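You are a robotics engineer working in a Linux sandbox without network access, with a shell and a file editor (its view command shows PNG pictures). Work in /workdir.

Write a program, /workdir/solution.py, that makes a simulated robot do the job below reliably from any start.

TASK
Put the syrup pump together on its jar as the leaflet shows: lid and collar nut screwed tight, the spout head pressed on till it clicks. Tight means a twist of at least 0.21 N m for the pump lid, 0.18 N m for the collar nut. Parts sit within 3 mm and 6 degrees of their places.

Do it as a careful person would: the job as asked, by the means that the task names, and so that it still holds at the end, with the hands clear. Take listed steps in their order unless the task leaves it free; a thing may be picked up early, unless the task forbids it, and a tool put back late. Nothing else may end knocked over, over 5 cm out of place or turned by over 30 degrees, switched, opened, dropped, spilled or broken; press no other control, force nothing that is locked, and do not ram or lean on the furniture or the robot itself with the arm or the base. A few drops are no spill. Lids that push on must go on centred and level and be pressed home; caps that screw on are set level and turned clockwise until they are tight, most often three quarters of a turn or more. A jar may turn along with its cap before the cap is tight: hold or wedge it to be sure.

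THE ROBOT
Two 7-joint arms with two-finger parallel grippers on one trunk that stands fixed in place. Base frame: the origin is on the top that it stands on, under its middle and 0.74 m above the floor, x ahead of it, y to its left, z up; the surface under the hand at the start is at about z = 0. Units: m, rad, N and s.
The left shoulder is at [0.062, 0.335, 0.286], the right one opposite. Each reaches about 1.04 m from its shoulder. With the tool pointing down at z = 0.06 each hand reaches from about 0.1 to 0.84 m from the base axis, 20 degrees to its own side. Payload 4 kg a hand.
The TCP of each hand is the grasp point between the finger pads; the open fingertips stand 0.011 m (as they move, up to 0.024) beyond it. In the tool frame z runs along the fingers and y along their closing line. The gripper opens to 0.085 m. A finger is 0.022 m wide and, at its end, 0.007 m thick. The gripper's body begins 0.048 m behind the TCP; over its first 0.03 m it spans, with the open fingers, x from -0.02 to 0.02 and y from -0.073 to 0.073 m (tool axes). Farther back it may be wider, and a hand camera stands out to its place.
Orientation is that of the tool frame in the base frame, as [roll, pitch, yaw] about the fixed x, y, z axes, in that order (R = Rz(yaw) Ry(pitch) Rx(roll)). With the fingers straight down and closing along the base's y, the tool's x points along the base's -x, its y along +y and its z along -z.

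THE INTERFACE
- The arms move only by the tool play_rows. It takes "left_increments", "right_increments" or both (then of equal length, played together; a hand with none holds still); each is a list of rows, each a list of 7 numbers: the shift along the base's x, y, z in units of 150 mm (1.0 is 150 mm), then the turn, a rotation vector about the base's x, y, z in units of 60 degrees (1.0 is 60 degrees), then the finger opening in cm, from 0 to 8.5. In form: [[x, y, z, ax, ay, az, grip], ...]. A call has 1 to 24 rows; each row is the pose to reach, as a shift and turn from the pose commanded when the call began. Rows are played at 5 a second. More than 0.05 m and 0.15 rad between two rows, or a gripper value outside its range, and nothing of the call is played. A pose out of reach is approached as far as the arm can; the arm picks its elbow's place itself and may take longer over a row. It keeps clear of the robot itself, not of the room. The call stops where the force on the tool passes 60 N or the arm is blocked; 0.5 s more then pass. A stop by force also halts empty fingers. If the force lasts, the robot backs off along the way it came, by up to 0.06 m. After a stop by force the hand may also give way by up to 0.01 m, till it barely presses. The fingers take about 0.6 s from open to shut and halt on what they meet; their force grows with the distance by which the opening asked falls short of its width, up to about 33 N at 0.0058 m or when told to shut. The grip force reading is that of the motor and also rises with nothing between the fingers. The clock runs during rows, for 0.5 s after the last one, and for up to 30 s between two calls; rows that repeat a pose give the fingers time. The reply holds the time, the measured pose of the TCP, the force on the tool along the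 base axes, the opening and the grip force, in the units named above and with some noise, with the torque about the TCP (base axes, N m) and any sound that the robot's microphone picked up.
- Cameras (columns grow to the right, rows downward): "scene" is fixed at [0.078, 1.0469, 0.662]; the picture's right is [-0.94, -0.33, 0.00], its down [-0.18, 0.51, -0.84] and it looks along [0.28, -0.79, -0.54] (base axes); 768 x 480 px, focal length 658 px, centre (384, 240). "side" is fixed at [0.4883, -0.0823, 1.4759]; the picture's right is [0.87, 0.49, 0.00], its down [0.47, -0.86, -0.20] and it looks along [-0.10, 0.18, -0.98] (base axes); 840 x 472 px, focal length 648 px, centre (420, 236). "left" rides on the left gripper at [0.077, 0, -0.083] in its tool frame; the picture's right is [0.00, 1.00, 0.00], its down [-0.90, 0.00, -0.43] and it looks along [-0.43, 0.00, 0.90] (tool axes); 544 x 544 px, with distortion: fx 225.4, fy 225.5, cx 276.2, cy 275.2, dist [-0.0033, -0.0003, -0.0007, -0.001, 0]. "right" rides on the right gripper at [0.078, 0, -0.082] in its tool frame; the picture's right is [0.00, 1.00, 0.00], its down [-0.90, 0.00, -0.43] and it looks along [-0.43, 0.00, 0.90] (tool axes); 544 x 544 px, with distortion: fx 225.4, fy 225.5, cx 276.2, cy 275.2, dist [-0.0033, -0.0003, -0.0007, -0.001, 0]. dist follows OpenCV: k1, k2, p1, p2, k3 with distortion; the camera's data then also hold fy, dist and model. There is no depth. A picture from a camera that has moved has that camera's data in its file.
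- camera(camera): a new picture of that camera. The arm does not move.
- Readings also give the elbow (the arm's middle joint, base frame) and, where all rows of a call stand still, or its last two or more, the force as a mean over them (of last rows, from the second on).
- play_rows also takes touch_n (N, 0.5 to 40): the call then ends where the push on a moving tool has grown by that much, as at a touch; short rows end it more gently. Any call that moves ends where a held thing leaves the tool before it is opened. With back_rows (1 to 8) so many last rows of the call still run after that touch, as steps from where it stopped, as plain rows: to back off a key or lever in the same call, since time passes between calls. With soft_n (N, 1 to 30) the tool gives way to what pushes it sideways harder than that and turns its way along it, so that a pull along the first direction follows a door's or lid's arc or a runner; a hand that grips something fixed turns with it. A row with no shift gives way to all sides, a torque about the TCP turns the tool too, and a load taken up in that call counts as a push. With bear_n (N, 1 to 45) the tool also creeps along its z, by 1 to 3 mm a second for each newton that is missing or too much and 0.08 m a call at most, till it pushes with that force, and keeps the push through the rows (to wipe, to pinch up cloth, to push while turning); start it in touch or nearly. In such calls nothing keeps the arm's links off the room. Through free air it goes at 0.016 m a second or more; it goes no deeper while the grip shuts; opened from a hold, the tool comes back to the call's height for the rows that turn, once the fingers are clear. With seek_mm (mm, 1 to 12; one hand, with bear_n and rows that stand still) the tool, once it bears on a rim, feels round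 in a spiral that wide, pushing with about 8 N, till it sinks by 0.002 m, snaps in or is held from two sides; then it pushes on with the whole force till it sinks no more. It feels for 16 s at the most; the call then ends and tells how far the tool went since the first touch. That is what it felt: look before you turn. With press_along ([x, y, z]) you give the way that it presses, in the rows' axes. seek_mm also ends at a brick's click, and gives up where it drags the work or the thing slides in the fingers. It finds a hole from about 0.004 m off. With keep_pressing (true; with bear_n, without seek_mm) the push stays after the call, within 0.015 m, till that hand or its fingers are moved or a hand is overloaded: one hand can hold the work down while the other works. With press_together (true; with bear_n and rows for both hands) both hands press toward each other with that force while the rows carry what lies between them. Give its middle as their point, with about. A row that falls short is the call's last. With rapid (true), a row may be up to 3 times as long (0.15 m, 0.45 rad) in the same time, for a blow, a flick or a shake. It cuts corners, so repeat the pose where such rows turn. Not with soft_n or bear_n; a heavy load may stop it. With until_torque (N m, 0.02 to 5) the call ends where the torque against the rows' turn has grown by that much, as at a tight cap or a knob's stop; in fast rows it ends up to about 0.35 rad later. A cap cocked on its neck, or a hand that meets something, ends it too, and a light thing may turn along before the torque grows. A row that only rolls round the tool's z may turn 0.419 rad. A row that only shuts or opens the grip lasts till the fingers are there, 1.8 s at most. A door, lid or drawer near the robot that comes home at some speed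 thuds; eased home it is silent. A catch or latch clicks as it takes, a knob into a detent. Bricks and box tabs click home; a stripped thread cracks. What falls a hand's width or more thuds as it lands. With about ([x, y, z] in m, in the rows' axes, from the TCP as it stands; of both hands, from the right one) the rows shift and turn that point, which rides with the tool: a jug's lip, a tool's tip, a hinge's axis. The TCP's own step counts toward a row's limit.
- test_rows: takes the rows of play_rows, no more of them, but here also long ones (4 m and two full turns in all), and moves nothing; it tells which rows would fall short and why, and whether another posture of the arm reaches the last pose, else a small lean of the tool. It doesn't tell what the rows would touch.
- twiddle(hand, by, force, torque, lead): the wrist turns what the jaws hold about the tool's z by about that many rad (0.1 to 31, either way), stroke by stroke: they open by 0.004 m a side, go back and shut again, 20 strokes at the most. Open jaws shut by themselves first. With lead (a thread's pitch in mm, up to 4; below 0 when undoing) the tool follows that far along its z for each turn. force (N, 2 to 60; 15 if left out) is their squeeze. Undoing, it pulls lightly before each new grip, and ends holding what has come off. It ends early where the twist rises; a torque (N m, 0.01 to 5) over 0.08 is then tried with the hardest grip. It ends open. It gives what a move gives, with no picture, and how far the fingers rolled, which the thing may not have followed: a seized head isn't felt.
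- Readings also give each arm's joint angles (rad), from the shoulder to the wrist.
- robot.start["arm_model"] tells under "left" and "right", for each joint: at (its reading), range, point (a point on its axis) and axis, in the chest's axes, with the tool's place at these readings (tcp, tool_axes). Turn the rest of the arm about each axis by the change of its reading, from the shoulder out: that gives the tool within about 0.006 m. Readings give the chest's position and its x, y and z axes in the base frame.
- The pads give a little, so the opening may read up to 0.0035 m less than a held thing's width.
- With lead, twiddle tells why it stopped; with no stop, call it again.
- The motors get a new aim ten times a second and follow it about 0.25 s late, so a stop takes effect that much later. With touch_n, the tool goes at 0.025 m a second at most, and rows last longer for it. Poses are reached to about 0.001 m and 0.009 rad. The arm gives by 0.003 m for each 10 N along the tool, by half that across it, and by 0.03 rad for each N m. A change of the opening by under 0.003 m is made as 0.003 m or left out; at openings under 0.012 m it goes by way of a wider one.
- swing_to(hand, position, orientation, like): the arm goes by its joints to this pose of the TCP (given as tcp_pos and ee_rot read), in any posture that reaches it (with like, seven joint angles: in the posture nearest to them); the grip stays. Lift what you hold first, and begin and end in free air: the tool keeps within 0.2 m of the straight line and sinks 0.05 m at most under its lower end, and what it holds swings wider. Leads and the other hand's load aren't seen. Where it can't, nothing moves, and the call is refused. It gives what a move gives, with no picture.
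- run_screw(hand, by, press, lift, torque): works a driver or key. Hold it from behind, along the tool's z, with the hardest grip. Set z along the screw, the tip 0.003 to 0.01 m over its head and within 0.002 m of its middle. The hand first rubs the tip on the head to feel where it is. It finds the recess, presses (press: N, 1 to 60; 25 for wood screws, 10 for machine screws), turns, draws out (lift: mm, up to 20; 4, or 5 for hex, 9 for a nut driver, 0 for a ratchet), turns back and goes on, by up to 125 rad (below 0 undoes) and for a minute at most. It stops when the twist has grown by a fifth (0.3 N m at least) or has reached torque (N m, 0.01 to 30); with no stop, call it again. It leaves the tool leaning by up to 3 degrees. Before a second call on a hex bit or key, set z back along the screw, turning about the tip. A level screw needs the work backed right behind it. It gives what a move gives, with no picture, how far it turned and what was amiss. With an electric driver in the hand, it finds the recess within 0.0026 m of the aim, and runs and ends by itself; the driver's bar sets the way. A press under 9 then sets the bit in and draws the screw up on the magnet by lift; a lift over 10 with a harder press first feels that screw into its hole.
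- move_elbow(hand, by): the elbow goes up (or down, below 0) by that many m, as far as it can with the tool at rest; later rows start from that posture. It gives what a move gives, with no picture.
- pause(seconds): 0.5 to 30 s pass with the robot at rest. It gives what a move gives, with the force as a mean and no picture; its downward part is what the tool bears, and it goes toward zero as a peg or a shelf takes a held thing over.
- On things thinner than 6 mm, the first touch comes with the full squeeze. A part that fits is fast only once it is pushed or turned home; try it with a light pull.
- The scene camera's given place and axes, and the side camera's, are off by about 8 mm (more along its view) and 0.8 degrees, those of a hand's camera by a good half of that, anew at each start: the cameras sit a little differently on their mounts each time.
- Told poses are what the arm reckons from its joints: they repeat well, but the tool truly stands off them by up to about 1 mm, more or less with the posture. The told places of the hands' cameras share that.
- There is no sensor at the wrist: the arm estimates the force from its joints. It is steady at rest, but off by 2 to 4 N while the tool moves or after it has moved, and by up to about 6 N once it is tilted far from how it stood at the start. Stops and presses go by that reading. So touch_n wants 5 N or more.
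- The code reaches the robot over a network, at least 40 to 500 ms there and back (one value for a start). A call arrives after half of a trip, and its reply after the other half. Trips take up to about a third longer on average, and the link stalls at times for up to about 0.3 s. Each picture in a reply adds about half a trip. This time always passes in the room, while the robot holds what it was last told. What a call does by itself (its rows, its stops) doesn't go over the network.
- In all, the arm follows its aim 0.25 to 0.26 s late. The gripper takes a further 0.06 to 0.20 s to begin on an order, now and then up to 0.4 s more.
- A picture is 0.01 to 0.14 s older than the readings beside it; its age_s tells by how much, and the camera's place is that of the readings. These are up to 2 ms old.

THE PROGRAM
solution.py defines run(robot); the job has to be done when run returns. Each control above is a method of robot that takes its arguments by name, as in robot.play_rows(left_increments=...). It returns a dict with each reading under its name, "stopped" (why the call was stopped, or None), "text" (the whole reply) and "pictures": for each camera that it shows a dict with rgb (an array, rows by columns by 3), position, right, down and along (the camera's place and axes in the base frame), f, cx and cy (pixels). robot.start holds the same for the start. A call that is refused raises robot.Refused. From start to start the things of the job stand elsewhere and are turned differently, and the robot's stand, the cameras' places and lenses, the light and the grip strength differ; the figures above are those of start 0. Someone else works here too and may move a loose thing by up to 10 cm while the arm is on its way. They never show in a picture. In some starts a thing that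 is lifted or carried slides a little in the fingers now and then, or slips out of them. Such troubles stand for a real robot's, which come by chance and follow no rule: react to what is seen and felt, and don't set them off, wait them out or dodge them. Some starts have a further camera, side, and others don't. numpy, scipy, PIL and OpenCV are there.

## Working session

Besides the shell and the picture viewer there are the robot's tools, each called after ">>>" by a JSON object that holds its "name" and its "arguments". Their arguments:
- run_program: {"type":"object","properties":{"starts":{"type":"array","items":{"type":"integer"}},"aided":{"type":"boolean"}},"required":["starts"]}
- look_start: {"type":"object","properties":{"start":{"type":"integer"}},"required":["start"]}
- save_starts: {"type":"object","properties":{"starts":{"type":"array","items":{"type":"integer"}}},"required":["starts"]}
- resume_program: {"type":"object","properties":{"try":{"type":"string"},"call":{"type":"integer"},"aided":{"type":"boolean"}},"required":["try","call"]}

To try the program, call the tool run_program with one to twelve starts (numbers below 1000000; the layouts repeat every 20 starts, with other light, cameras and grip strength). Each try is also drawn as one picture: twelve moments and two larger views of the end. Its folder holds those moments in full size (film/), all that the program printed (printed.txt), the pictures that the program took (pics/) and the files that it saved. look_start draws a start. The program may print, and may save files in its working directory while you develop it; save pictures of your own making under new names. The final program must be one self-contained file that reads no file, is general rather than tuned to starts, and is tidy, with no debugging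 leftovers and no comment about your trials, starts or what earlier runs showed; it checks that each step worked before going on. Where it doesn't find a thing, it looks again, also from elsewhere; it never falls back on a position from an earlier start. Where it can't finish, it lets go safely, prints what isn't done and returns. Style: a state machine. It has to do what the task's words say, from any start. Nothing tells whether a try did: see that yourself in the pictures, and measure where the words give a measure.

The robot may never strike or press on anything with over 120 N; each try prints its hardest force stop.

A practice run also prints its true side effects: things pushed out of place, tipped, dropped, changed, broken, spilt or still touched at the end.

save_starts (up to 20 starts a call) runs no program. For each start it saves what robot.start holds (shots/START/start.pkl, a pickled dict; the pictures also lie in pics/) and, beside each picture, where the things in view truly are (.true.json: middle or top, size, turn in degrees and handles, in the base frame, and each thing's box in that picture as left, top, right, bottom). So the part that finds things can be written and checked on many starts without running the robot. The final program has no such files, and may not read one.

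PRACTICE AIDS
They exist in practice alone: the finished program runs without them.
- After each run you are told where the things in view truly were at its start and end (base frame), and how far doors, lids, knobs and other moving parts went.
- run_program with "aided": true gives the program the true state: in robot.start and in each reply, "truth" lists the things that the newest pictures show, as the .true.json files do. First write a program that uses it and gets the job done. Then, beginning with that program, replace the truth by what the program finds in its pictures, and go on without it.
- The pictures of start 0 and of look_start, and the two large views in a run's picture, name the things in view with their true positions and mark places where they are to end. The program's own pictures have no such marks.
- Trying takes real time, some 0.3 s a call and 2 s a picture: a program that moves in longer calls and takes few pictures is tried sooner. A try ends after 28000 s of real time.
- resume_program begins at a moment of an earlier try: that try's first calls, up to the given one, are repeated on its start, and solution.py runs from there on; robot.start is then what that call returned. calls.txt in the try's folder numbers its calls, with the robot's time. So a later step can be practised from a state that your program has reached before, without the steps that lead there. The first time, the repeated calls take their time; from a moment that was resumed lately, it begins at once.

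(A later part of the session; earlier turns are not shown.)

```bash
cd /workdir && cat src/30_arm.py src/40_planner.py
```

```text
# ----------------------------------------------------------------------------
# The arms: kinematics, body and the calls that move them
# ----------------------------------------------------------------------------

FULL_OPENING = 0.085
ROW_STEP, ROW_TURN, ROWS_PER_CALL = 0.046, 0.14, 24
JOINT_MARGIN = 0.06


def tip_depth(opening):
    """How far the fingertips stand beyond the TCP; the fingers swing on an arc."""
    return np.sqrt(0.0571 ** 2 - (opening / 2 - 0.0051) ** 2) - 0.0327


def hand_spheres(opening):
    """Rows of x, y, z and radius, in the tool frame, that cover the gripper and its cameras."""
    tip, half = tip_depth(opening), opening / 2
    paired = [(0.007, half + 0.004, tip - 0.004, 0.004), (-0.007, half + 0.004, tip - 0.004, 0.004),
              (0.0, half + 0.004, tip - 0.004, 0.004), (0.004, half + 0.007, tip - 0.015, 0.008),
              (-0.004, half + 0.007, tip - 0.015, 0.008), (0.0, half + 0.008, tip - 0.030, 0.012),
              (0.0, half + 0.010, tip - 0.047, 0.017), (0.0, half + 0.022, tip - 0.060, 0.018),
              (0.0, 0.054, -0.085, 0.021), (0.0, 0.020, -0.073, 0.025), (0.060, 0.026, -0.168, 0.028)]
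    central = [(0.0, 0.0, -0.100, 0.042), (0.0, 0.0, -0.140, 0.046), (0.085, 0.0, -0.093, 0.028),
               (0.055, 0.0, -0.112, 0.022)]
    return np.array(paired + [(x, -y, z, r) for x, y, z, r in paired] + central)


class Arm:
    """One arm: its model, its last readings and the pose that it was last told."""

    # Spheres along the links: from joint, to joint, share of the way, radius.
    LINKS = np.array([(1, 3, 0.4, 0.055), (1, 3, 0.6, 0.055), (1, 3, 0.8, 0.06), (1, 3, 1.0, 0.07),
                      (3, 5, 0.25, 0.055), (3, 5, 0.5, 0.05), (3, 5, 0.75, 0.05), (3, 5, 1.0, 0.06),
                      (5, 6, 0.4, 0.052), (5, 6, 0.75, 0.048)])

    def __init__(self, name, start):
        model = start["arm_model"][name]
        chest = pose_of(start["chest position"], np.transpose(start["chest axes"]))
        self.name = name
        self.rest = np.array(model["at"])
        self.low, self.high = np.transpose(model["range"])
        self.points = transform(chest, model["point"])
        self.axes = unit(np.array(model["axis"]) @ chest[:3, :3].T)
        self.cross = np.cross(self.axes[:, None], -np.eye(3))
        self.tool = chest @ pose_of(model["tcp"], Rotation.from_matrix(np.transpose(model["tool_axes"])).as_matrix())
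        self.base = self.points[0] * (1, 1, 0)
        self.read(start)
        self.aim, self.aim_readings, self.order = self.pose, 1, FULL_OPENING
        self.load = np.zeros((0, 4))

    def read(self, reply):
        axes = Rotation.from_euler("xyz", reply[self.name + "_ee_rot"]).as_matrix()
        self.pose = pose_of(reply[self.name + "_tcp_pos"], axes)
        self.joints = np.array(reply[self.name + "_joint angles"])
        self.opening = reply[self.name + "_gripper_width"]
        self.force = np.array(reply.get(self.name + "_mean force", reply[self.name + "_ft_force"]))
        self.torque = np.array(reply[self.name + "_ft_torque"])

    def forward(self, joints):
        """For rows of joint angles: the tool poses, and each joint's point and axis."""
        count = len(joints)
        rotation, origin = np.tile(np.eye(3), (count, 1, 1)), np.zeros((count, 3))
        points, axes = np.empty((count, 7, 3)), np.empty((count, 7, 3))
        for i, cross in enumerate(self.cross):
            points[:, i], axes[:, i] = rotation @ self.points[i] + origin, rotation @ self.axes[i]
            angle = (joints[:, i] - self.rest[i])[:, None, None]
            rotation = rotation @ (np.eye(3) + np.sin(angle) * cross + (1 - np.cos(angle)) * (cross @ cross))
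            origin = points[:, i] - rotation @ self.points[i]
        poses = np.tile(np.eye(4), (count, 1, 1))
        poses[:, :3, :3], poses[:, :3, 3] = rotation @ self.tool[:3, :3], rotation @ self.tool[:3, 3] + origin
        return poses, points, axes

    def solve(self, joints, goals, rounds=8):
        """Go to the goals by the least joint motion, as the arm does; gives joints and whether they got there."""
        for _ in range(rounds):
            poses, points, axes = self.forward(joints)
            error = np.hstack(gap(poses, goals))
            jacobian = np.concatenate([np.cross(axes, poses[:, None, :3, 3] - points), axes], axis=2)
            normal = np.swapaxes(jacobian, 1, 2) @ jacobian + 2e-5 * np.eye(6)
            step = (jacobian @ np.linalg.solve(normal, error[..., None]))[..., 0]
            joints = joints + step / np.maximum(1, np.abs(step).max(axis=1, keepdims=True) / 0.3)
        return joints, (np.abs(error).max(axis=1) < 0.003) & (self.slack(joints) > JOINT_MARGIN)

    def slack(self, joints):
        """How far each posture is from a joint's end or from a stretched elbow."""
        return np.minimum(np.minimum(joints - self.low, self.high - joints).min(axis=-1), joints[..., 3] - 0.2)

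    def postures(self, goals, swivels=(0.0,)):
        """Elbow-up postures for each goal, by swivel and wrist flip: (goals, kinds, 7), and which are good."""
        straight, points, axes = (item[0] for item in self.forward(np.zeros((1, 7))))
        sense = np.sign(axes[:, 2])
        upper, fore, hand = np.diff([points[1, 2], points[3, 2], points[5, 2], straight[2, 3]])
        shape = (len(goals), 2 * len(swivels))
        goals = np.repeat(goals, shape[1], axis=0)
        swivel = np.tile(np.repeat(swivels, 2), shape[0])
        flip = np.tile([1, -1], len(goals) // 2)

        wrist = goals[:, :3, 3] - hand * goals[:, :3, 2] - self.base - UP * points[1, 2]
        bend = np.arccos(np.clip((length(wrist) ** 2 - upper ** 2 - fore ** 2) / (2 * upper * fore), -0.9, 0.99))
        radius = length(wrist[:, :2])
        aside = np.arcsin(np.clip(fore * np.sin(bend) * np.sin(swivel) / radius, -0.95, 0.95))
        joints = np.zeros((len(goals), 7))
        joints[:, 0] = sense[0] * wrap(np.arctan2(wrist[:, 1], wrist[:, 0]) - aside)
        joints[:, 1] = (np.arctan2(radius * np.cos(aside), wrist[:, 2])
                        - np.arctan2(fore * np.sin(bend) * np.cos(swivel), upper + fore * np.cos(bend)))
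        joints[:, 2], joints[:, 3] = sense[2] * swivel, bend

        poses, _, axes = self.forward(joints)
        basis = np.stack([np.cross(axes[:, 5], poses[:, :3, 2]), axes[:, 5], poses[:, :3, 2]], axis=2)
        rest = np.swapaxes(basis, 1, 2) @ goals[:, :3, :3] @ np.swapaxes(poses[:, :3, :3], 1, 2) @ basis
        joints[:, 4] = sense[4] * np.arctan2(flip * rest[:, 1, 2], flip * rest[:, 0, 2])
        joints[:, 5] = flip * np.arccos(np.clip(rest[:, 2, 2], -1, 1))
        joints[:, 6] = sense[6] * np.arctan2(flip * rest[:, 2, 1], -flip * rest[:, 2, 0])
        joints, good = self.solve(joints, goals)
        return joints.reshape(*shape, 7), good.reshape(shape)

    def link_spheres(self, points):
        first, second = self.LINKS[:, 0].astype(int), self.LINKS[:, 1].astype(int)
        return points[:, first] + self.LINKS[:, 2:3] * (points[:, second] - points[:, first]), self.LINKS[:, 3]

    def outline(self):
        """Centres and radii of a few spheres that cover the whole arm as it stands."""
        poses, points, _ = self.forward(self.joints[None])
        centres, radii = self.link_spheres(points)
        hand = np.array([(0, 0.03, -0.015, 0.036), (0, -0.03, -0.015, 0.036), (0, 0.04, -0.07, 0.045),
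                         (0, -0.04, -0.07, 0.045), (0, 0, -0.13, 0.05), (0.08, 0, -0.095, 0.034),
                         (0.055, 0, -0.168, 0.05), *self.load])
        return (np.vstack([points[0, 1], 0.8 * points[0, 1] + 0.2 * points[0, 3], centres[0],
                           transform(poses[0], hand[:, :3])]), np.r_[0.072, 0.058, radii, hand[:, 3]])


class Rig:
    """The robot's controls, in terms of poses."""

    def __init__(self, robot):
        self.robot = robot
        self.arms = [Arm(name, robot.start) for name in ("left", "right")]

    def other(self, arm):
        return self.arms[arm is self.arms[0]]

    def call(self, control, **arguments):
        try:
            reply = getattr(self.robot, control)(**arguments)
        except self.robot.Refused as refusal:
            raise Setback(f"{control} was refused: {refusal}") from refusal
        if "left_tcp_pos" in reply:
            for arm in self.arms:
                arm.read(reply)
        return reply

    def special(self, control, arm, **arguments):
        """Use a control that steers the hand by itself."""
        reply = self.call(control, hand=arm.name, **arguments)
        arm.aim, arm.aim_readings = arm.pose, 0
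        return reply

    def play(self, paths, **options):
        """Play rows of poses, given by arm; tells whether all were played, and gives the last reply."""
        count = max(len(path) for path in paths.values())
        for first in range(0, count, ROWS_PER_CALL):
            index = np.arange(first, min(first + ROWS_PER_CALL, count))
            chunks = {arm: np.asarray(path)[np.minimum(index, len(path) - 1)] for arm, path in paths.items()}
            rows = {}
            for arm, chunk in chunks.items():
                offset, rotation = gap(arm.aim, chunk)
                rows[arm.name + "_increments"] = np.column_stack(
                    [offset / 0.15, rotation / (60 * DEGREE), np.full(len(chunk), 100 * arm.order)]).tolist()
            reply = self.call("play_rows", **rows, **options)
            whole = not reply["stopped"] and "out of reach" not in reply["text"]
            for arm, chunk in chunks.items():
                self.track_aim(arm, chunk[-1], whole and "bear_n" not in options and "soft_n" not in options)
            if not whole:
                break
        return whole, reply

    @staticmethod
    def track_aim(arm, told, as_told):
        """Rows count from the commanded pose: keep it, and learn it anew from the readings after a stop."""
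        if not as_told:
            arm.aim, arm.aim_readings = arm.pose, 0
            return
        offset, rotation = gap(told, arm.pose)
        arm.aim = told
        if length(arm.force) < 7 and length(gap(told, arm.pose)[0]) < 0.02:
            arm.aim_readings += 1
            arm.aim = moved(told, offset / arm.aim_readings, rotation / arm.aim_readings)

    def glide(self, arm, *goals, step=ROW_STEP, settle=0, **options):
        """Move in straight lines through the goals."""
        path, start = [], arm.aim
        for goal in goals:
            offset, rotation = gap(start, goal)
            path.extend(between(start, goal, 1 + int(max(length(offset) / step, length(rotation) / ROW_TURN))))
            start = goal
        return self.play({arm: path + [start] * settle}, **options)

    def set_fingers(self, arm, opening):
        arm.order = float(np.clip(opening, 0, FULL_OPENING))
        self.play({arm: [arm.aim] * 2})

    def picture(self, arm):
        return self.call("camera", camera=arm.name)["pictures"][arm.name]


# ----------------------------------------------------------------------------
# Planning: postures and ways that keep clear of everything known
# ----------------------------------------------------------------------------

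SWIVELS = (0.0, 0.6, -0.6, 1.1, -1.1)
TRAVEL_MARGIN = 0.025


def as_rows(start, path):
    """Thin a finely sampled path out to rows that are as long as the robot allows."""
    offset, rotation = gap(np.concatenate([start[None], path[:-1]]), path)
    effort = np.cumsum(np.maximum(length(offset) / ROW_STEP, length(rotation) / ROW_TURN))
    count = int(effort[-1]) + 1
    rows = []
    for mark in np.arange(1, count + 1) * effort[-1] / count:
        i = min(np.searchsorted(effort, mark), len(path) - 1)
        before, spent = (path[i - 1], effort[i - 1]) if i else (start, 0.0)
        share = (mark - spent) / max(effort[i] - spent, 1e-9)
        rows.append(moved(before, share * offset[i], share * rotation[i]))
    return rows


class Planner:
    """Chooses postures and ways, and has the rig follow them."""

    def __init__(self, rig, world):
        self.rig, self.world = rig, world

    def hand_clearance(self, poses, opening, skip=(), load=()):
        """Least distance of the hand from the things in the room, for each tool pose."""
        spheres = np.vstack([hand_spheres(opening), np.reshape(load, (-1, 4))])
        centres = spheres[:, :3] @ np.swapaxes(poses[:, :3, :3], 1, 2) + poses[:, None, :3, 3]
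        return (self.world.distance(centres, skip) - spheres[:, 3]).min(axis=1)

    def arm_clearance(self, arm, joints, alone=False):
        """Least distance of the links from the room, and of links and hand from the robot, for each posture."""
        poses, points, _ = arm.forward(joints)
        centres, radii = arm.link_spheres(points)
        room = (self.world.distance(centres, skip=[arm.name]) - radii).min(axis=1)
        spheres = np.vstack([hand_spheres(0.06)[[4, 7, 10, 15, 18, 21, 22, 23, 24]], arm.load])
        hand = spheres[:, :3] @ np.swapaxes(poses[:, :3, :3], 1, 2) + poses[:, None, :3, 3]
        centres, radii = np.concatenate([centres, hand], axis=1), np.r_[radii, spheres[:, 3]]
        own = length(centres[:, 7:, None] - centres[:, None, :2]) - radii[7:, None] - radii[:2]
        room = np.minimum(room, own.min(axis=(1, 2)))
        if alone:
            return room
        others, other_radii = self.rig.other(arm).outline()
        apart = length(centres[:, :, None] - others) - radii[:, None] - other_radii
        return np.minimum(room, apart.min(axis=(1, 2)))

    def strain(self, arm, joints, alone=False):
        """How awkward each posture is; infinite where it would touch something."""
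        room = self.arm_clearance(arm, joints, alone)
        elbow = arm.forward(joints)[1][:, 3, 2]
        cost = (2 * np.maximum(0, 0.45 - arm.slack(joints)) + 15 * np.maximum(0, 0.06 - room)
                + 3 * np.maximum(0, 0.35 - np.abs(joints[:, 5])) + 0.3 * (joints[:, 5] < 0)
                + 2 * np.maximum(0, 0.55 - elbow) + 0.1 * np.abs(joints[:, 2]))
        return np.where(room > 0.012, cost, np.inf)

    def ease(self, arm, *stations):
        """For stacks of poses passed in turn: the strain of the best posture for each, with the other arm away."""
        joints, good = arm.postures(stations[0], SWIVELS[:3])
        kinds = good.shape[1]
        cost = np.full(good.size, np.inf)
        index = np.flatnonzero(good)
        joints, worst = joints.reshape(-1, 7)[index], np.zeros(len(index))
        for station in stations:
            if len(index):
                joints, good = arm.solve(joints, station[index // kinds], 5)
                worst = np.maximum(worst, np.where(good, self.strain(arm, joints, alone=True), np.inf))
        cost[index] = worst
        return cost.reshape(-1, kinds).min(axis=1)

    def follow(self, arm, joints, paths):
        """Predict the postures along equally long paths: (paths, poses, 7), and which paths can be followed."""
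        track, good = [], np.ones(len(paths), bool)
        for i in range(paths.shape[1]):
            before = joints
            joints, reached = arm.solve(joints, paths[:, i], 3)
            good &= (reached | (arm.slack(joints) > arm.slack(before) - 0.002) & (i < 8))
            good &= np.abs(joints - before).max(axis=1) < 0.6
            track.append(joints)
        return np.stack(track, axis=1), good

    def way(self, arm, goal, then=(), skip=()):
        """Rows that lead to the goal and leave the arm able to go on to further poses, or None."""
        for start in self.ways(arm, goal, then, skip, by_joints=False):
            return as_rows(arm.aim, start[0])
        return None

    def ways(self, arm, goal, then, skip, by_joints):
        """Clear ways up, across and down to the goal, the best first: (poses, posture over the goal)."""
        ends, good = arm.postures(goal[None], SWIVELS)
        ends = np.vstack([ends[good], *[item for item, ok in zip(*arm.solve(arm.joints[None], goal[None], 15)) if ok]])
        if not len(ends):
            return
        opening = max(arm.opening, arm.order)
        ends_room = self.hand_clearance(np.array([arm.aim, goal]), opening, skip, arm.load)
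        for height in (0.0, 0.10, 0.15, 0.20, 0.25, 0.30, 0.36, 0.42, 0.50):
            if 0 < height < min(arm.aim[2, 3], goal[2, 3]):
                continue
            first, last = (shift(z=max(0, height - pose[2, 3])) @ pose for pose in (arm.aim, goal))
            begin = arm.solve(arm.joints[None], first[None])[0]
            over = arm.solve(ends, np.tile(last, (len(ends), 1, 1)))[0]
            across = begin + np.linspace(0, 1, 31)[1:, None] * (over - begin)[:, None]
            onward = [between(a, b, 3) for a, b in zip([goal, *then], then)]
            paths = np.array([np.concatenate([between(arm.aim, first, 5), arm.forward(joints)[0][:-1], last[None],
                                              between(last, goal, 5), *onward]) for joints in across])
            room = self.hand_clearance(paths[:, :40].reshape(-1, 4, 4), opening, skip, arm.load).reshape(-1, 40)
            travelled = [length(paths[:, :40, :3, 3] - pose[:3, 3]) for pose in (arm.aim, goal)]
            needed = np.minimum(TRAVEL_MARGIN, np.minimum(*[min(end, 0.01) - 0.002 + 0.1 * np.maximum(0, far - 0.08)
                                                           for end, far in zip(ends_room, travelled)]))
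            clear = (room >= needed).all(axis=1)
            if not clear.any():
                continue
            paths, across, over = paths[clear], across[clear], over[clear]
            if by_joints:
                track, good = self.follow(arm, over, paths[:, 35:])
                track = np.concatenate([across, track], axis=1)
            else:
                track, good = self.follow(arm, np.tile(arm.joints, (len(paths), 1)), paths)
            least = self.arm_clearance(arm, track.reshape(-1, 7)).reshape(len(paths), -1).min(axis=1)
            good &= least > min(0.012, self.arm_clearance(arm, arm.joints[None])[0] - 0.002)
            cost = self.strain(arm, track[:, -1]) + 0.1 * np.abs(np.diff(track, axis=1)).max(axis=2).sum(axis=1)
            for i in np.argsort(cost):
                if good[i] and np.isfinite(cost[i]):
                    yield paths[i, :40], over[i]

    def raise_elbow(self, arm):
        """Least-motion moves let the elbow drift sideways; bring it back up where that is clear."""
        joints, good = arm.postures(arm.pose[None])
        if not good.any():
            return
        best = min(joints[good], key=lambda item: np.abs(item - arm.joints)[4:].max())
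        rise = np.diff(arm.forward(np.array([arm.joints, best]))[1][:, 3, 2])[0]
        on_the_way = arm.joints + np.linspace(0.2, 1, 5)[:, None] * (best - arm.joints)
        if rise > 0.03 and np.abs(best - arm.joints).max() < 1.8 and self.arm_clearance(arm, on_the_way).min() > 0.03:
            self.rig.special("move_elbow", arm, by=float(rise - 0.004))

    def travel(self, arm, goal, then=(), skip=()):
        """Take the hand to the goal through free air."""
        rows = self.way(arm, goal, then, skip)
        if rows is None:
            self.raise_elbow(arm)
            rows = self.way(arm, goal, then, skip)
        if rows is not None:
            whole, reply = self.rig.play({arm: rows})
        else:
            path, over = next(self.ways(arm, goal, then, skip, by_joints=True), (None, None))
            if path is None:
                raise Setback(f"no clear way for the {arm.name} hand")
            self.rig.glide(arm, path[4])
            self.rig.special("swing_to", arm, position=path[34, :3, 3].tolist(), like=over.tolist(),
                             orientation=Rotation.from_matrix(path[34, :3, :3]).as_euler("xyz").tolist())
            whole, reply = self.rig.glide(arm, goal)
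        if not whole:
            raise Setback(f"the {arm.name} hand did not arrive ({reply['stopped'] or 'out of reach'})")
```

```bash
cd /workdir && cat dev/common.py dev/mock.py dev/exp1.py
```

```text
import pickle, time
PARTS = {p.name: p for p in [JAR] + STEPS}
def truth_pose(t):
    part = PARTS.get(t['name']); yaw = t['yaw'] * DEGREE; tilt = t['tilt'] * DEGREE
    R = turn(z=yaw) @ turn(x=tilt) if t['name'] != 'valve ball' else np.eye(4)
    off = shift(z=-(part.height if part else t['size'][2]) / 2)
    if part is SPOUT: off = off @ shift(x=-0.032)
    return shift(*t['centre']) @ R @ off
def truth_world(world, truth):
    for t in truth:
        T = truth_pose(t)
        if t['name'] in PARTS: world.put(PARTS[t['name']], T)
        elif t['name'] == 'drain rack': world.solids['rack'] = rack_solids(T)
        elif t['name'] == 'leaflet': world.solids['leaflet'] = leaflet_solids(T)
STD = ('clock','_tcp_pos','_ee_rot','_ft_force','_ft_torque','_gripper_width','_grip_force','_joint angles','_elbow','chest','joints allow','mean force','stops so far','taken')
class Spy:
    """Wraps the robot: logs every call."""
    def __init__(s, robot, strip=False):
        s.robot = robot; s.Refused = robot.Refused; s.start = robot.start; s.log = []; s.n = 0; s.tag = ''; s.last = robot.start
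        s.truth = {t['name']: t for t in robot.start.get('truth', [])}
        s.log.append(dict(n=0, call='start', tag='', args={}, reply=robot.start))
    def __getattr__(s, name):
        f = getattr(s.robot, name)
        def g(**kw):
            s.n += 1
            try: r = f(**kw)
            except s.Refused as e:
                print('   #%d refused %s %s' % (s.n, name, e)); raise
            if 'clock' in r: s.last = r
            if name == 'camera': s.truth.update({t['name']: t for t in r.get('truth', [])})
            s.log.append(dict(n=s.n, call=name, tag=s.tag, args=kw, reply=r))
            ex = [l for l in r['text'].split('\n') if not any(k in l.split(':')[0] for k in STD)]
            if ex: print('   #%d %s: %s' % (s.n, name, ' | '.join(ex)))
            return r
        return g
    def st(s, arm):
        l = s.last; h = arm.name
        return f"#{s.n} t={l['clock']} p={l[h+'_tcp_pos']} yaw={l[h+'_ee_rot'][2]} q7={l[h+'_joint angles'][6]} F={l[h+'_ft_force']} T={l[h+'_ft_torque']} w={l[h+'_gripper_width']} g={l[h+'_grip_force']}"
    def save(s): pickle.dump(s.log, open('log.pkl', 'wb'))
"""Kinematic stand-in for the robot (no physics) to test planning offline."""
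import pickle, json, glob
class Mock:
    class Refused(Exception): pass
    def __init__(s, i):
        s.start = pickle.load(open(f'/workdir/shots/{i}/start.pkl', 'rb')); th = {}
        for f in glob.glob(f'/workdir/shots/{i}/pics/*.true.json'):
            for t in json.load(open(f))['things']: th[t['name']] = t
        if 'leaflet' not in th: th['leaflet'] = dict(name='leaflet', centre=[0.76, -0.335, 0.133], size=[0.42, 0.193, 0.265], yaw=180, tilt=0)
        s.start['truth'] = list(th.values()); s.arms = {n: Arm(n, s.start) for n in ('left', 'right')}
        s.q = {n: a.joints for n, a in s.arms.items()}; s.T = {n: a.pose for n, a in s.arms.items()}; s.w = {n: 0.085 for n in s.arms}; s.clock = 0; s.swings = 0; s.elbows = 0
    def reply(s, text=''):
        r = dict(stopped=None, text=text or 'clock: 0', clock=round(s.clock, 1), pictures={}, truth=s.start['truth'])
        for n in s.arms:
            r.update({n + '_tcp_pos': s.T[n][:3, 3].round(4).tolist(), n + '_ee_rot': Rotation.from_matrix(s.T[n][:3, :3]).as_euler('xyz').round(4).tolist(), n + '_joint angles': s.q[n].round(3).tolist(),
                      n + '_gripper_width': s.w[n], n + '_ft_force': [0, 0, 0], n + '_ft_torque': [0, 0, 0], n + '_grip_force': 0})
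        return r
    def play_rows(s, **kw):
        text = ''
        for n, a in s.arms.items():
            rows = kw.get(n + '_increments')
            if rows is None: continue
            T0 = s.T[n]; m = len(rows)
            for r in np.array(rows):
                T = moved(T0, r[:3] * 0.15, r[3:6] * np.pi / 3); d, w = gap(s.T[n], T)
                if length(d) > 0.05 or length(w) > 0.15: raise s.Refused(f'row too long {length(d)} {length(w)}')
                q, ok = a.solve(s.q[n][None], T[None], 6)
                if a.slack(q)[0] < 0 or length(gap(a.forward(q)[0][0], T)[0]) > 0.002: text = 'out of reach'; break
                s.q[n], s.T[n], s.w[n] = q[0], T, r[6] / 100
        s.clock += 0.2 * m + 0.8
        return s.reply(text)
    def swing_to(s, hand, position, orientation, like):
        s.clock += 3 + 3 * np.abs(s.q[hand] - like).max(); s.q[hand] = np.array(like); s.swings += 1
        s.T[hand] = pose_of(position, Rotation.from_euler('xyz', orientation).as_matrix()); return s.reply()
    def move_elbow(s, hand, by):
        q, g = s.arms[hand].postures(s.T[hand][None]); s.q[hand] = min(q[g], key=lambda v: np.abs(v - s.q[hand])[4:].max()); s.clock += 3; s.elbows += 1; return s.reply()
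    def camera(s, camera): r = s.reply(); r['pictures'] = {camera: s.start['pictures'][camera]}; return r
    def twiddle(s, **kw): return s.reply()
    def pause(s, **kw): return s.reply()
def upright_grasp(part, yaw, tilt=0.0):
    return shift(z=part.grip_height) @ turn(z=yaw) @ POINT_DOWN @ turn(y=tilt) @ shift(z=part.bite - tip_depth(part.width))
def home(arm):
    return pose_of(arm.base * (1, 0.95, 1) + (0.24, 0, 0.42)) @ turn(z=np.pi) @ POINT_DOWN
def both(pl, goals):
    rows = {a: pl.way(a, g) for a, g in goals.items()}
    if any(r is None for r in rows.values()):
        for a, g in goals.items(): pl.travel(a, g)
    else: pl.rig.play(rows)
def best(pl, part, target, tilts=(0,), yaws=np.arange(24) * np.pi / 12):
    pose = pl.world.poses[part]; out = []
    local = np.array([upright_grasp(part, y, t) for t in tilts for y in yaws]); G = pose @ local
    op = min(0.085, part.width + 0.02)
    room = np.min([pl.hand_clearance(G @ shift(z=-d), op, skip=[part, 'table']) for d in (0, 0.02, 0.05)], axis=0)
    low = pl.hand_clearance(G, part.width, skip=[k for k in pl.world.solids if k != 'table'])
    ok = (room > 0.003) & (low > 0.0005)
    if abs(pose[2, 2]) < 0.5: ok &= np.abs(G[:, 2, 1]) < 0.1
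    for arm in pl.rig.arms:
        c = np.full(len(G), np.inf); c[ok] = pl.ease(arm, G[ok] @ shift(z=-0.05), G[ok]) + 30 * np.maximum(0, 0.02 - room[ok])
        for i in np.argsort(c)[:6]:
            if not np.isfinite(c[i]): break
            P = np.array([target @ turn(z=y) @ local[i] for y in np.arange(24) * np.pi / 12])
            d = pl.ease(arm, shift(z=0.12) @ P, P) + np.where(pl.hand_clearance(shift(z=0.1) @ P, op) > 0.02, 0, np.inf)
            d += 0.1 * length(gap(np.tile(G[i], (24, 1, 1)), P)[1]) + 3 * length(G[i, :3, 3] - arm.base)
            j = np.argmin(d); out.append((c[i] + d[j], arm.name, i, arm, local[i], P[j]))
    return min(out, key=lambda o: o[:3])[3:]
def side_look(pl, spy, arm, point, dist=0.10, elev=0.0):
    cam = pose_of((0.078, 0, -0.082), np.array([[0, 1, 0], [-0.9026, 0, -0.4305], [-0.4305, 0, 0.9026]]).T)
    C = []
    for az in np.arange(24) * np.pi / 12:
        d = -heading(az) * np.cos(elev) - UP * np.sin(elev)
        for roll in (60, 90, 120, 240, 270, 300):
            T = pose_along(point - d * dist, d) @ turn(z=np.pi / 2 * 3 + roll * DEGREE) @ turn(x=-0.5)
            C.append(T @ inverse(cam))
    C = np.array(C); room = pl.hand_clearance(C, 0.0)
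    c = pl.ease(arm, C); oc, orad = pl.rig.other(arm).outline()
    sp = hand_spheres(0.0); cen = sp[:, :3] @ np.swapaxes(C[:, :3, :3], 1, 2) + C[:, None, :3, 3]
    apart = (length(cen[:, :, None] - oc) - sp[:, 3, None] - orad).min(axis=(1, 2))
    c = np.where((room > 0.012) & (apart > 0.015), c, np.inf) + 0.2 * length(gap(np.tile(arm.aim, (len(C), 1, 1)), C)[1])
    arm.order = 0.0
    for i in np.argsort(c)[:4]:
        try:
            if np.isfinite(c[i]): pl.travel(arm, C[i]); return pl.rig.picture(arm)
        except Setback as e: print('side look', e)
def calib(pl, spy):
    rig = pl.rig; sg = {a: 1 if a.name == 'left' else -1 for a in rig.arms}
    un = {a: np.sign(a.joints[6]) * np.sign(a.axes[6, 2]) for a in rig.arms}
    for i, (x, y, z, yaw, tx, ty) in enumerate([(0.30, 0.2, 0.36, 0, 0, 0), (0.33, 0.2, 0.36, 1, 0, 0), (0.38, 0.24, 0.36, 2, 0, 0), (0.33, 0.18, 0.19, 2, 0, 0), (0.33, 0.18, 0.19, 2, 0.4, 0), (0.33, 0.18, 0.19, 2, 0, -0.45), (0.32, 0.16, 0.19, 1, 0, 0), (0.32, 0.16, 0.19, 1, 0, 0.35), (0.32, 0.16, 0.19, 0.3, 0, 0), (0.34, 0.2, 0.19, 3, 0, 0)]):
        spy.tag = 'survey%d' % i if i < 3 else 'cal%d' % i
        try: both(pl, {a: shift(x, sg[a] * y, z) @ turn(-sg[a] * tx, ty, 0) @ turn(z=-un[a] * yaw * np.pi / 2) @ POINT_DOWN for a in rig.arms})
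        except Setback as e: print(spy.tag, e)
        for a in rig.arms: rig.picture(a)
    both(pl, {a: home(a) for a in rig.arms})
def run(robot):
    spy = Spy(robot); rig = Rig(spy); world = World(rig.arms); pl = Planner(rig, world); truth_world(world, spy.truth.values())
    k = int(abs(robot.start['left_tcp_pos'][1]) * 1e4) % 4
    try:
        calib(pl, spy); truth_world(world, spy.truth.values())
        jar = world.poses[JAR]
        arm, local, P = best(pl, LID, jar @ shift(z=0.115)); oth = rig.other(arm)
        G = world.poses[LID] @ local; arm.order = 0.075
        pl.travel(arm, G @ shift(z=-0.05), then=[G]); spy.tag = 'lid hover'; rig.picture(arm)
        truth_world(world, spy.truth.values()); G = world.poses[LID] @ local
        rig.glide(arm, G @ shift(z=-0.05), G); rig.set_fingers(arm, 0); print('grip', spy.st(arm)); spy.tag = 'lid grip'; rig.picture(arm)
        world.take(LID); s = LID.spheres(); arm.load = np.column_stack([transform(inverse(local), s[:, :3]), s[:, 3]])
        pl.travel(arm, shift(z=0.10) @ P); spy.tag = 'lid held'; rig.picture(arm); print(spy.truth['pump lid'], spy.st(arm))
        spy.tag = 'lid side'; side_look(pl, spy, oth, jar[:3, 3] + UP * 0.235, 0.13)
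        spy.tag = 'lid under'; side_look(pl, spy, oth, jar[:3, 3] + UP * 0.215, 0.13, -0.5)
        spy.tag = 'jar side'; side_look(pl, spy, oth, jar[:3, 3] + UP * 0.11, 0.14, 0.15)
        truth_world(world, [spy.truth['syrup jar']]); P = shift(*(world.poses[JAR][:3, 3] - jar[:3, 3])) @ P
        rig.glide(arm, shift(z=0.004) @ P); print('above', spy.st(arm))
        rig.glide(arm, shift(z=-0.02) @ P, step=0.002, touch_n=8); print('touch', spy.st(arm))
        spy.tag = 'lid on'; rig.picture(arm); rig.picture(oth); print(spy.truth['pump lid'])
        print('variant', k)
        if k % 2 == 0:
            for rep in range(3):
                rig.special('twiddle', arm, by=9.0, force=30, torque=0.3, lead=3); print(spy.st(arm))
                spy.tag = 'twiddled'; rig.picture(oth); print(spy.truth['pump lid'], spy.truth['syrup jar'])
        else:
            for rep in range(5):
                if arm.low[6] < 0:
                    sgn = np.sign(arm.axes[6, 2]); back = (2.6 + sgn * arm.joints[6] * -1) if rep else 0
                if rep:
                    rig.set_fingers(arm, 0.07); rig.glide(arm, arm.aim @ turn(z=-2.4)); rig.set_fingers(arm, 0)
                for j in range(4):
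                    w, r = rig.glide(arm, arm.aim @ turn(z=0.6 if rep else 0.25), bear_n=10, until_torque=0.3); print(spy.st(arm))
                spy.tag = 'turned'; rig.picture(oth); print(spy.truth['pump lid'], spy.truth['syrup jar'])
        rig.set_fingers(arm, 0.07); arm.load = np.zeros((0, 4)); rig.glide(arm, shift(z=0.06) @ arm.aim); spy.tag = 'after'; rig.picture(arm); rig.picture(oth)
    except Setback as e: print('SETBACK', e)
    finally: spy.save()
```

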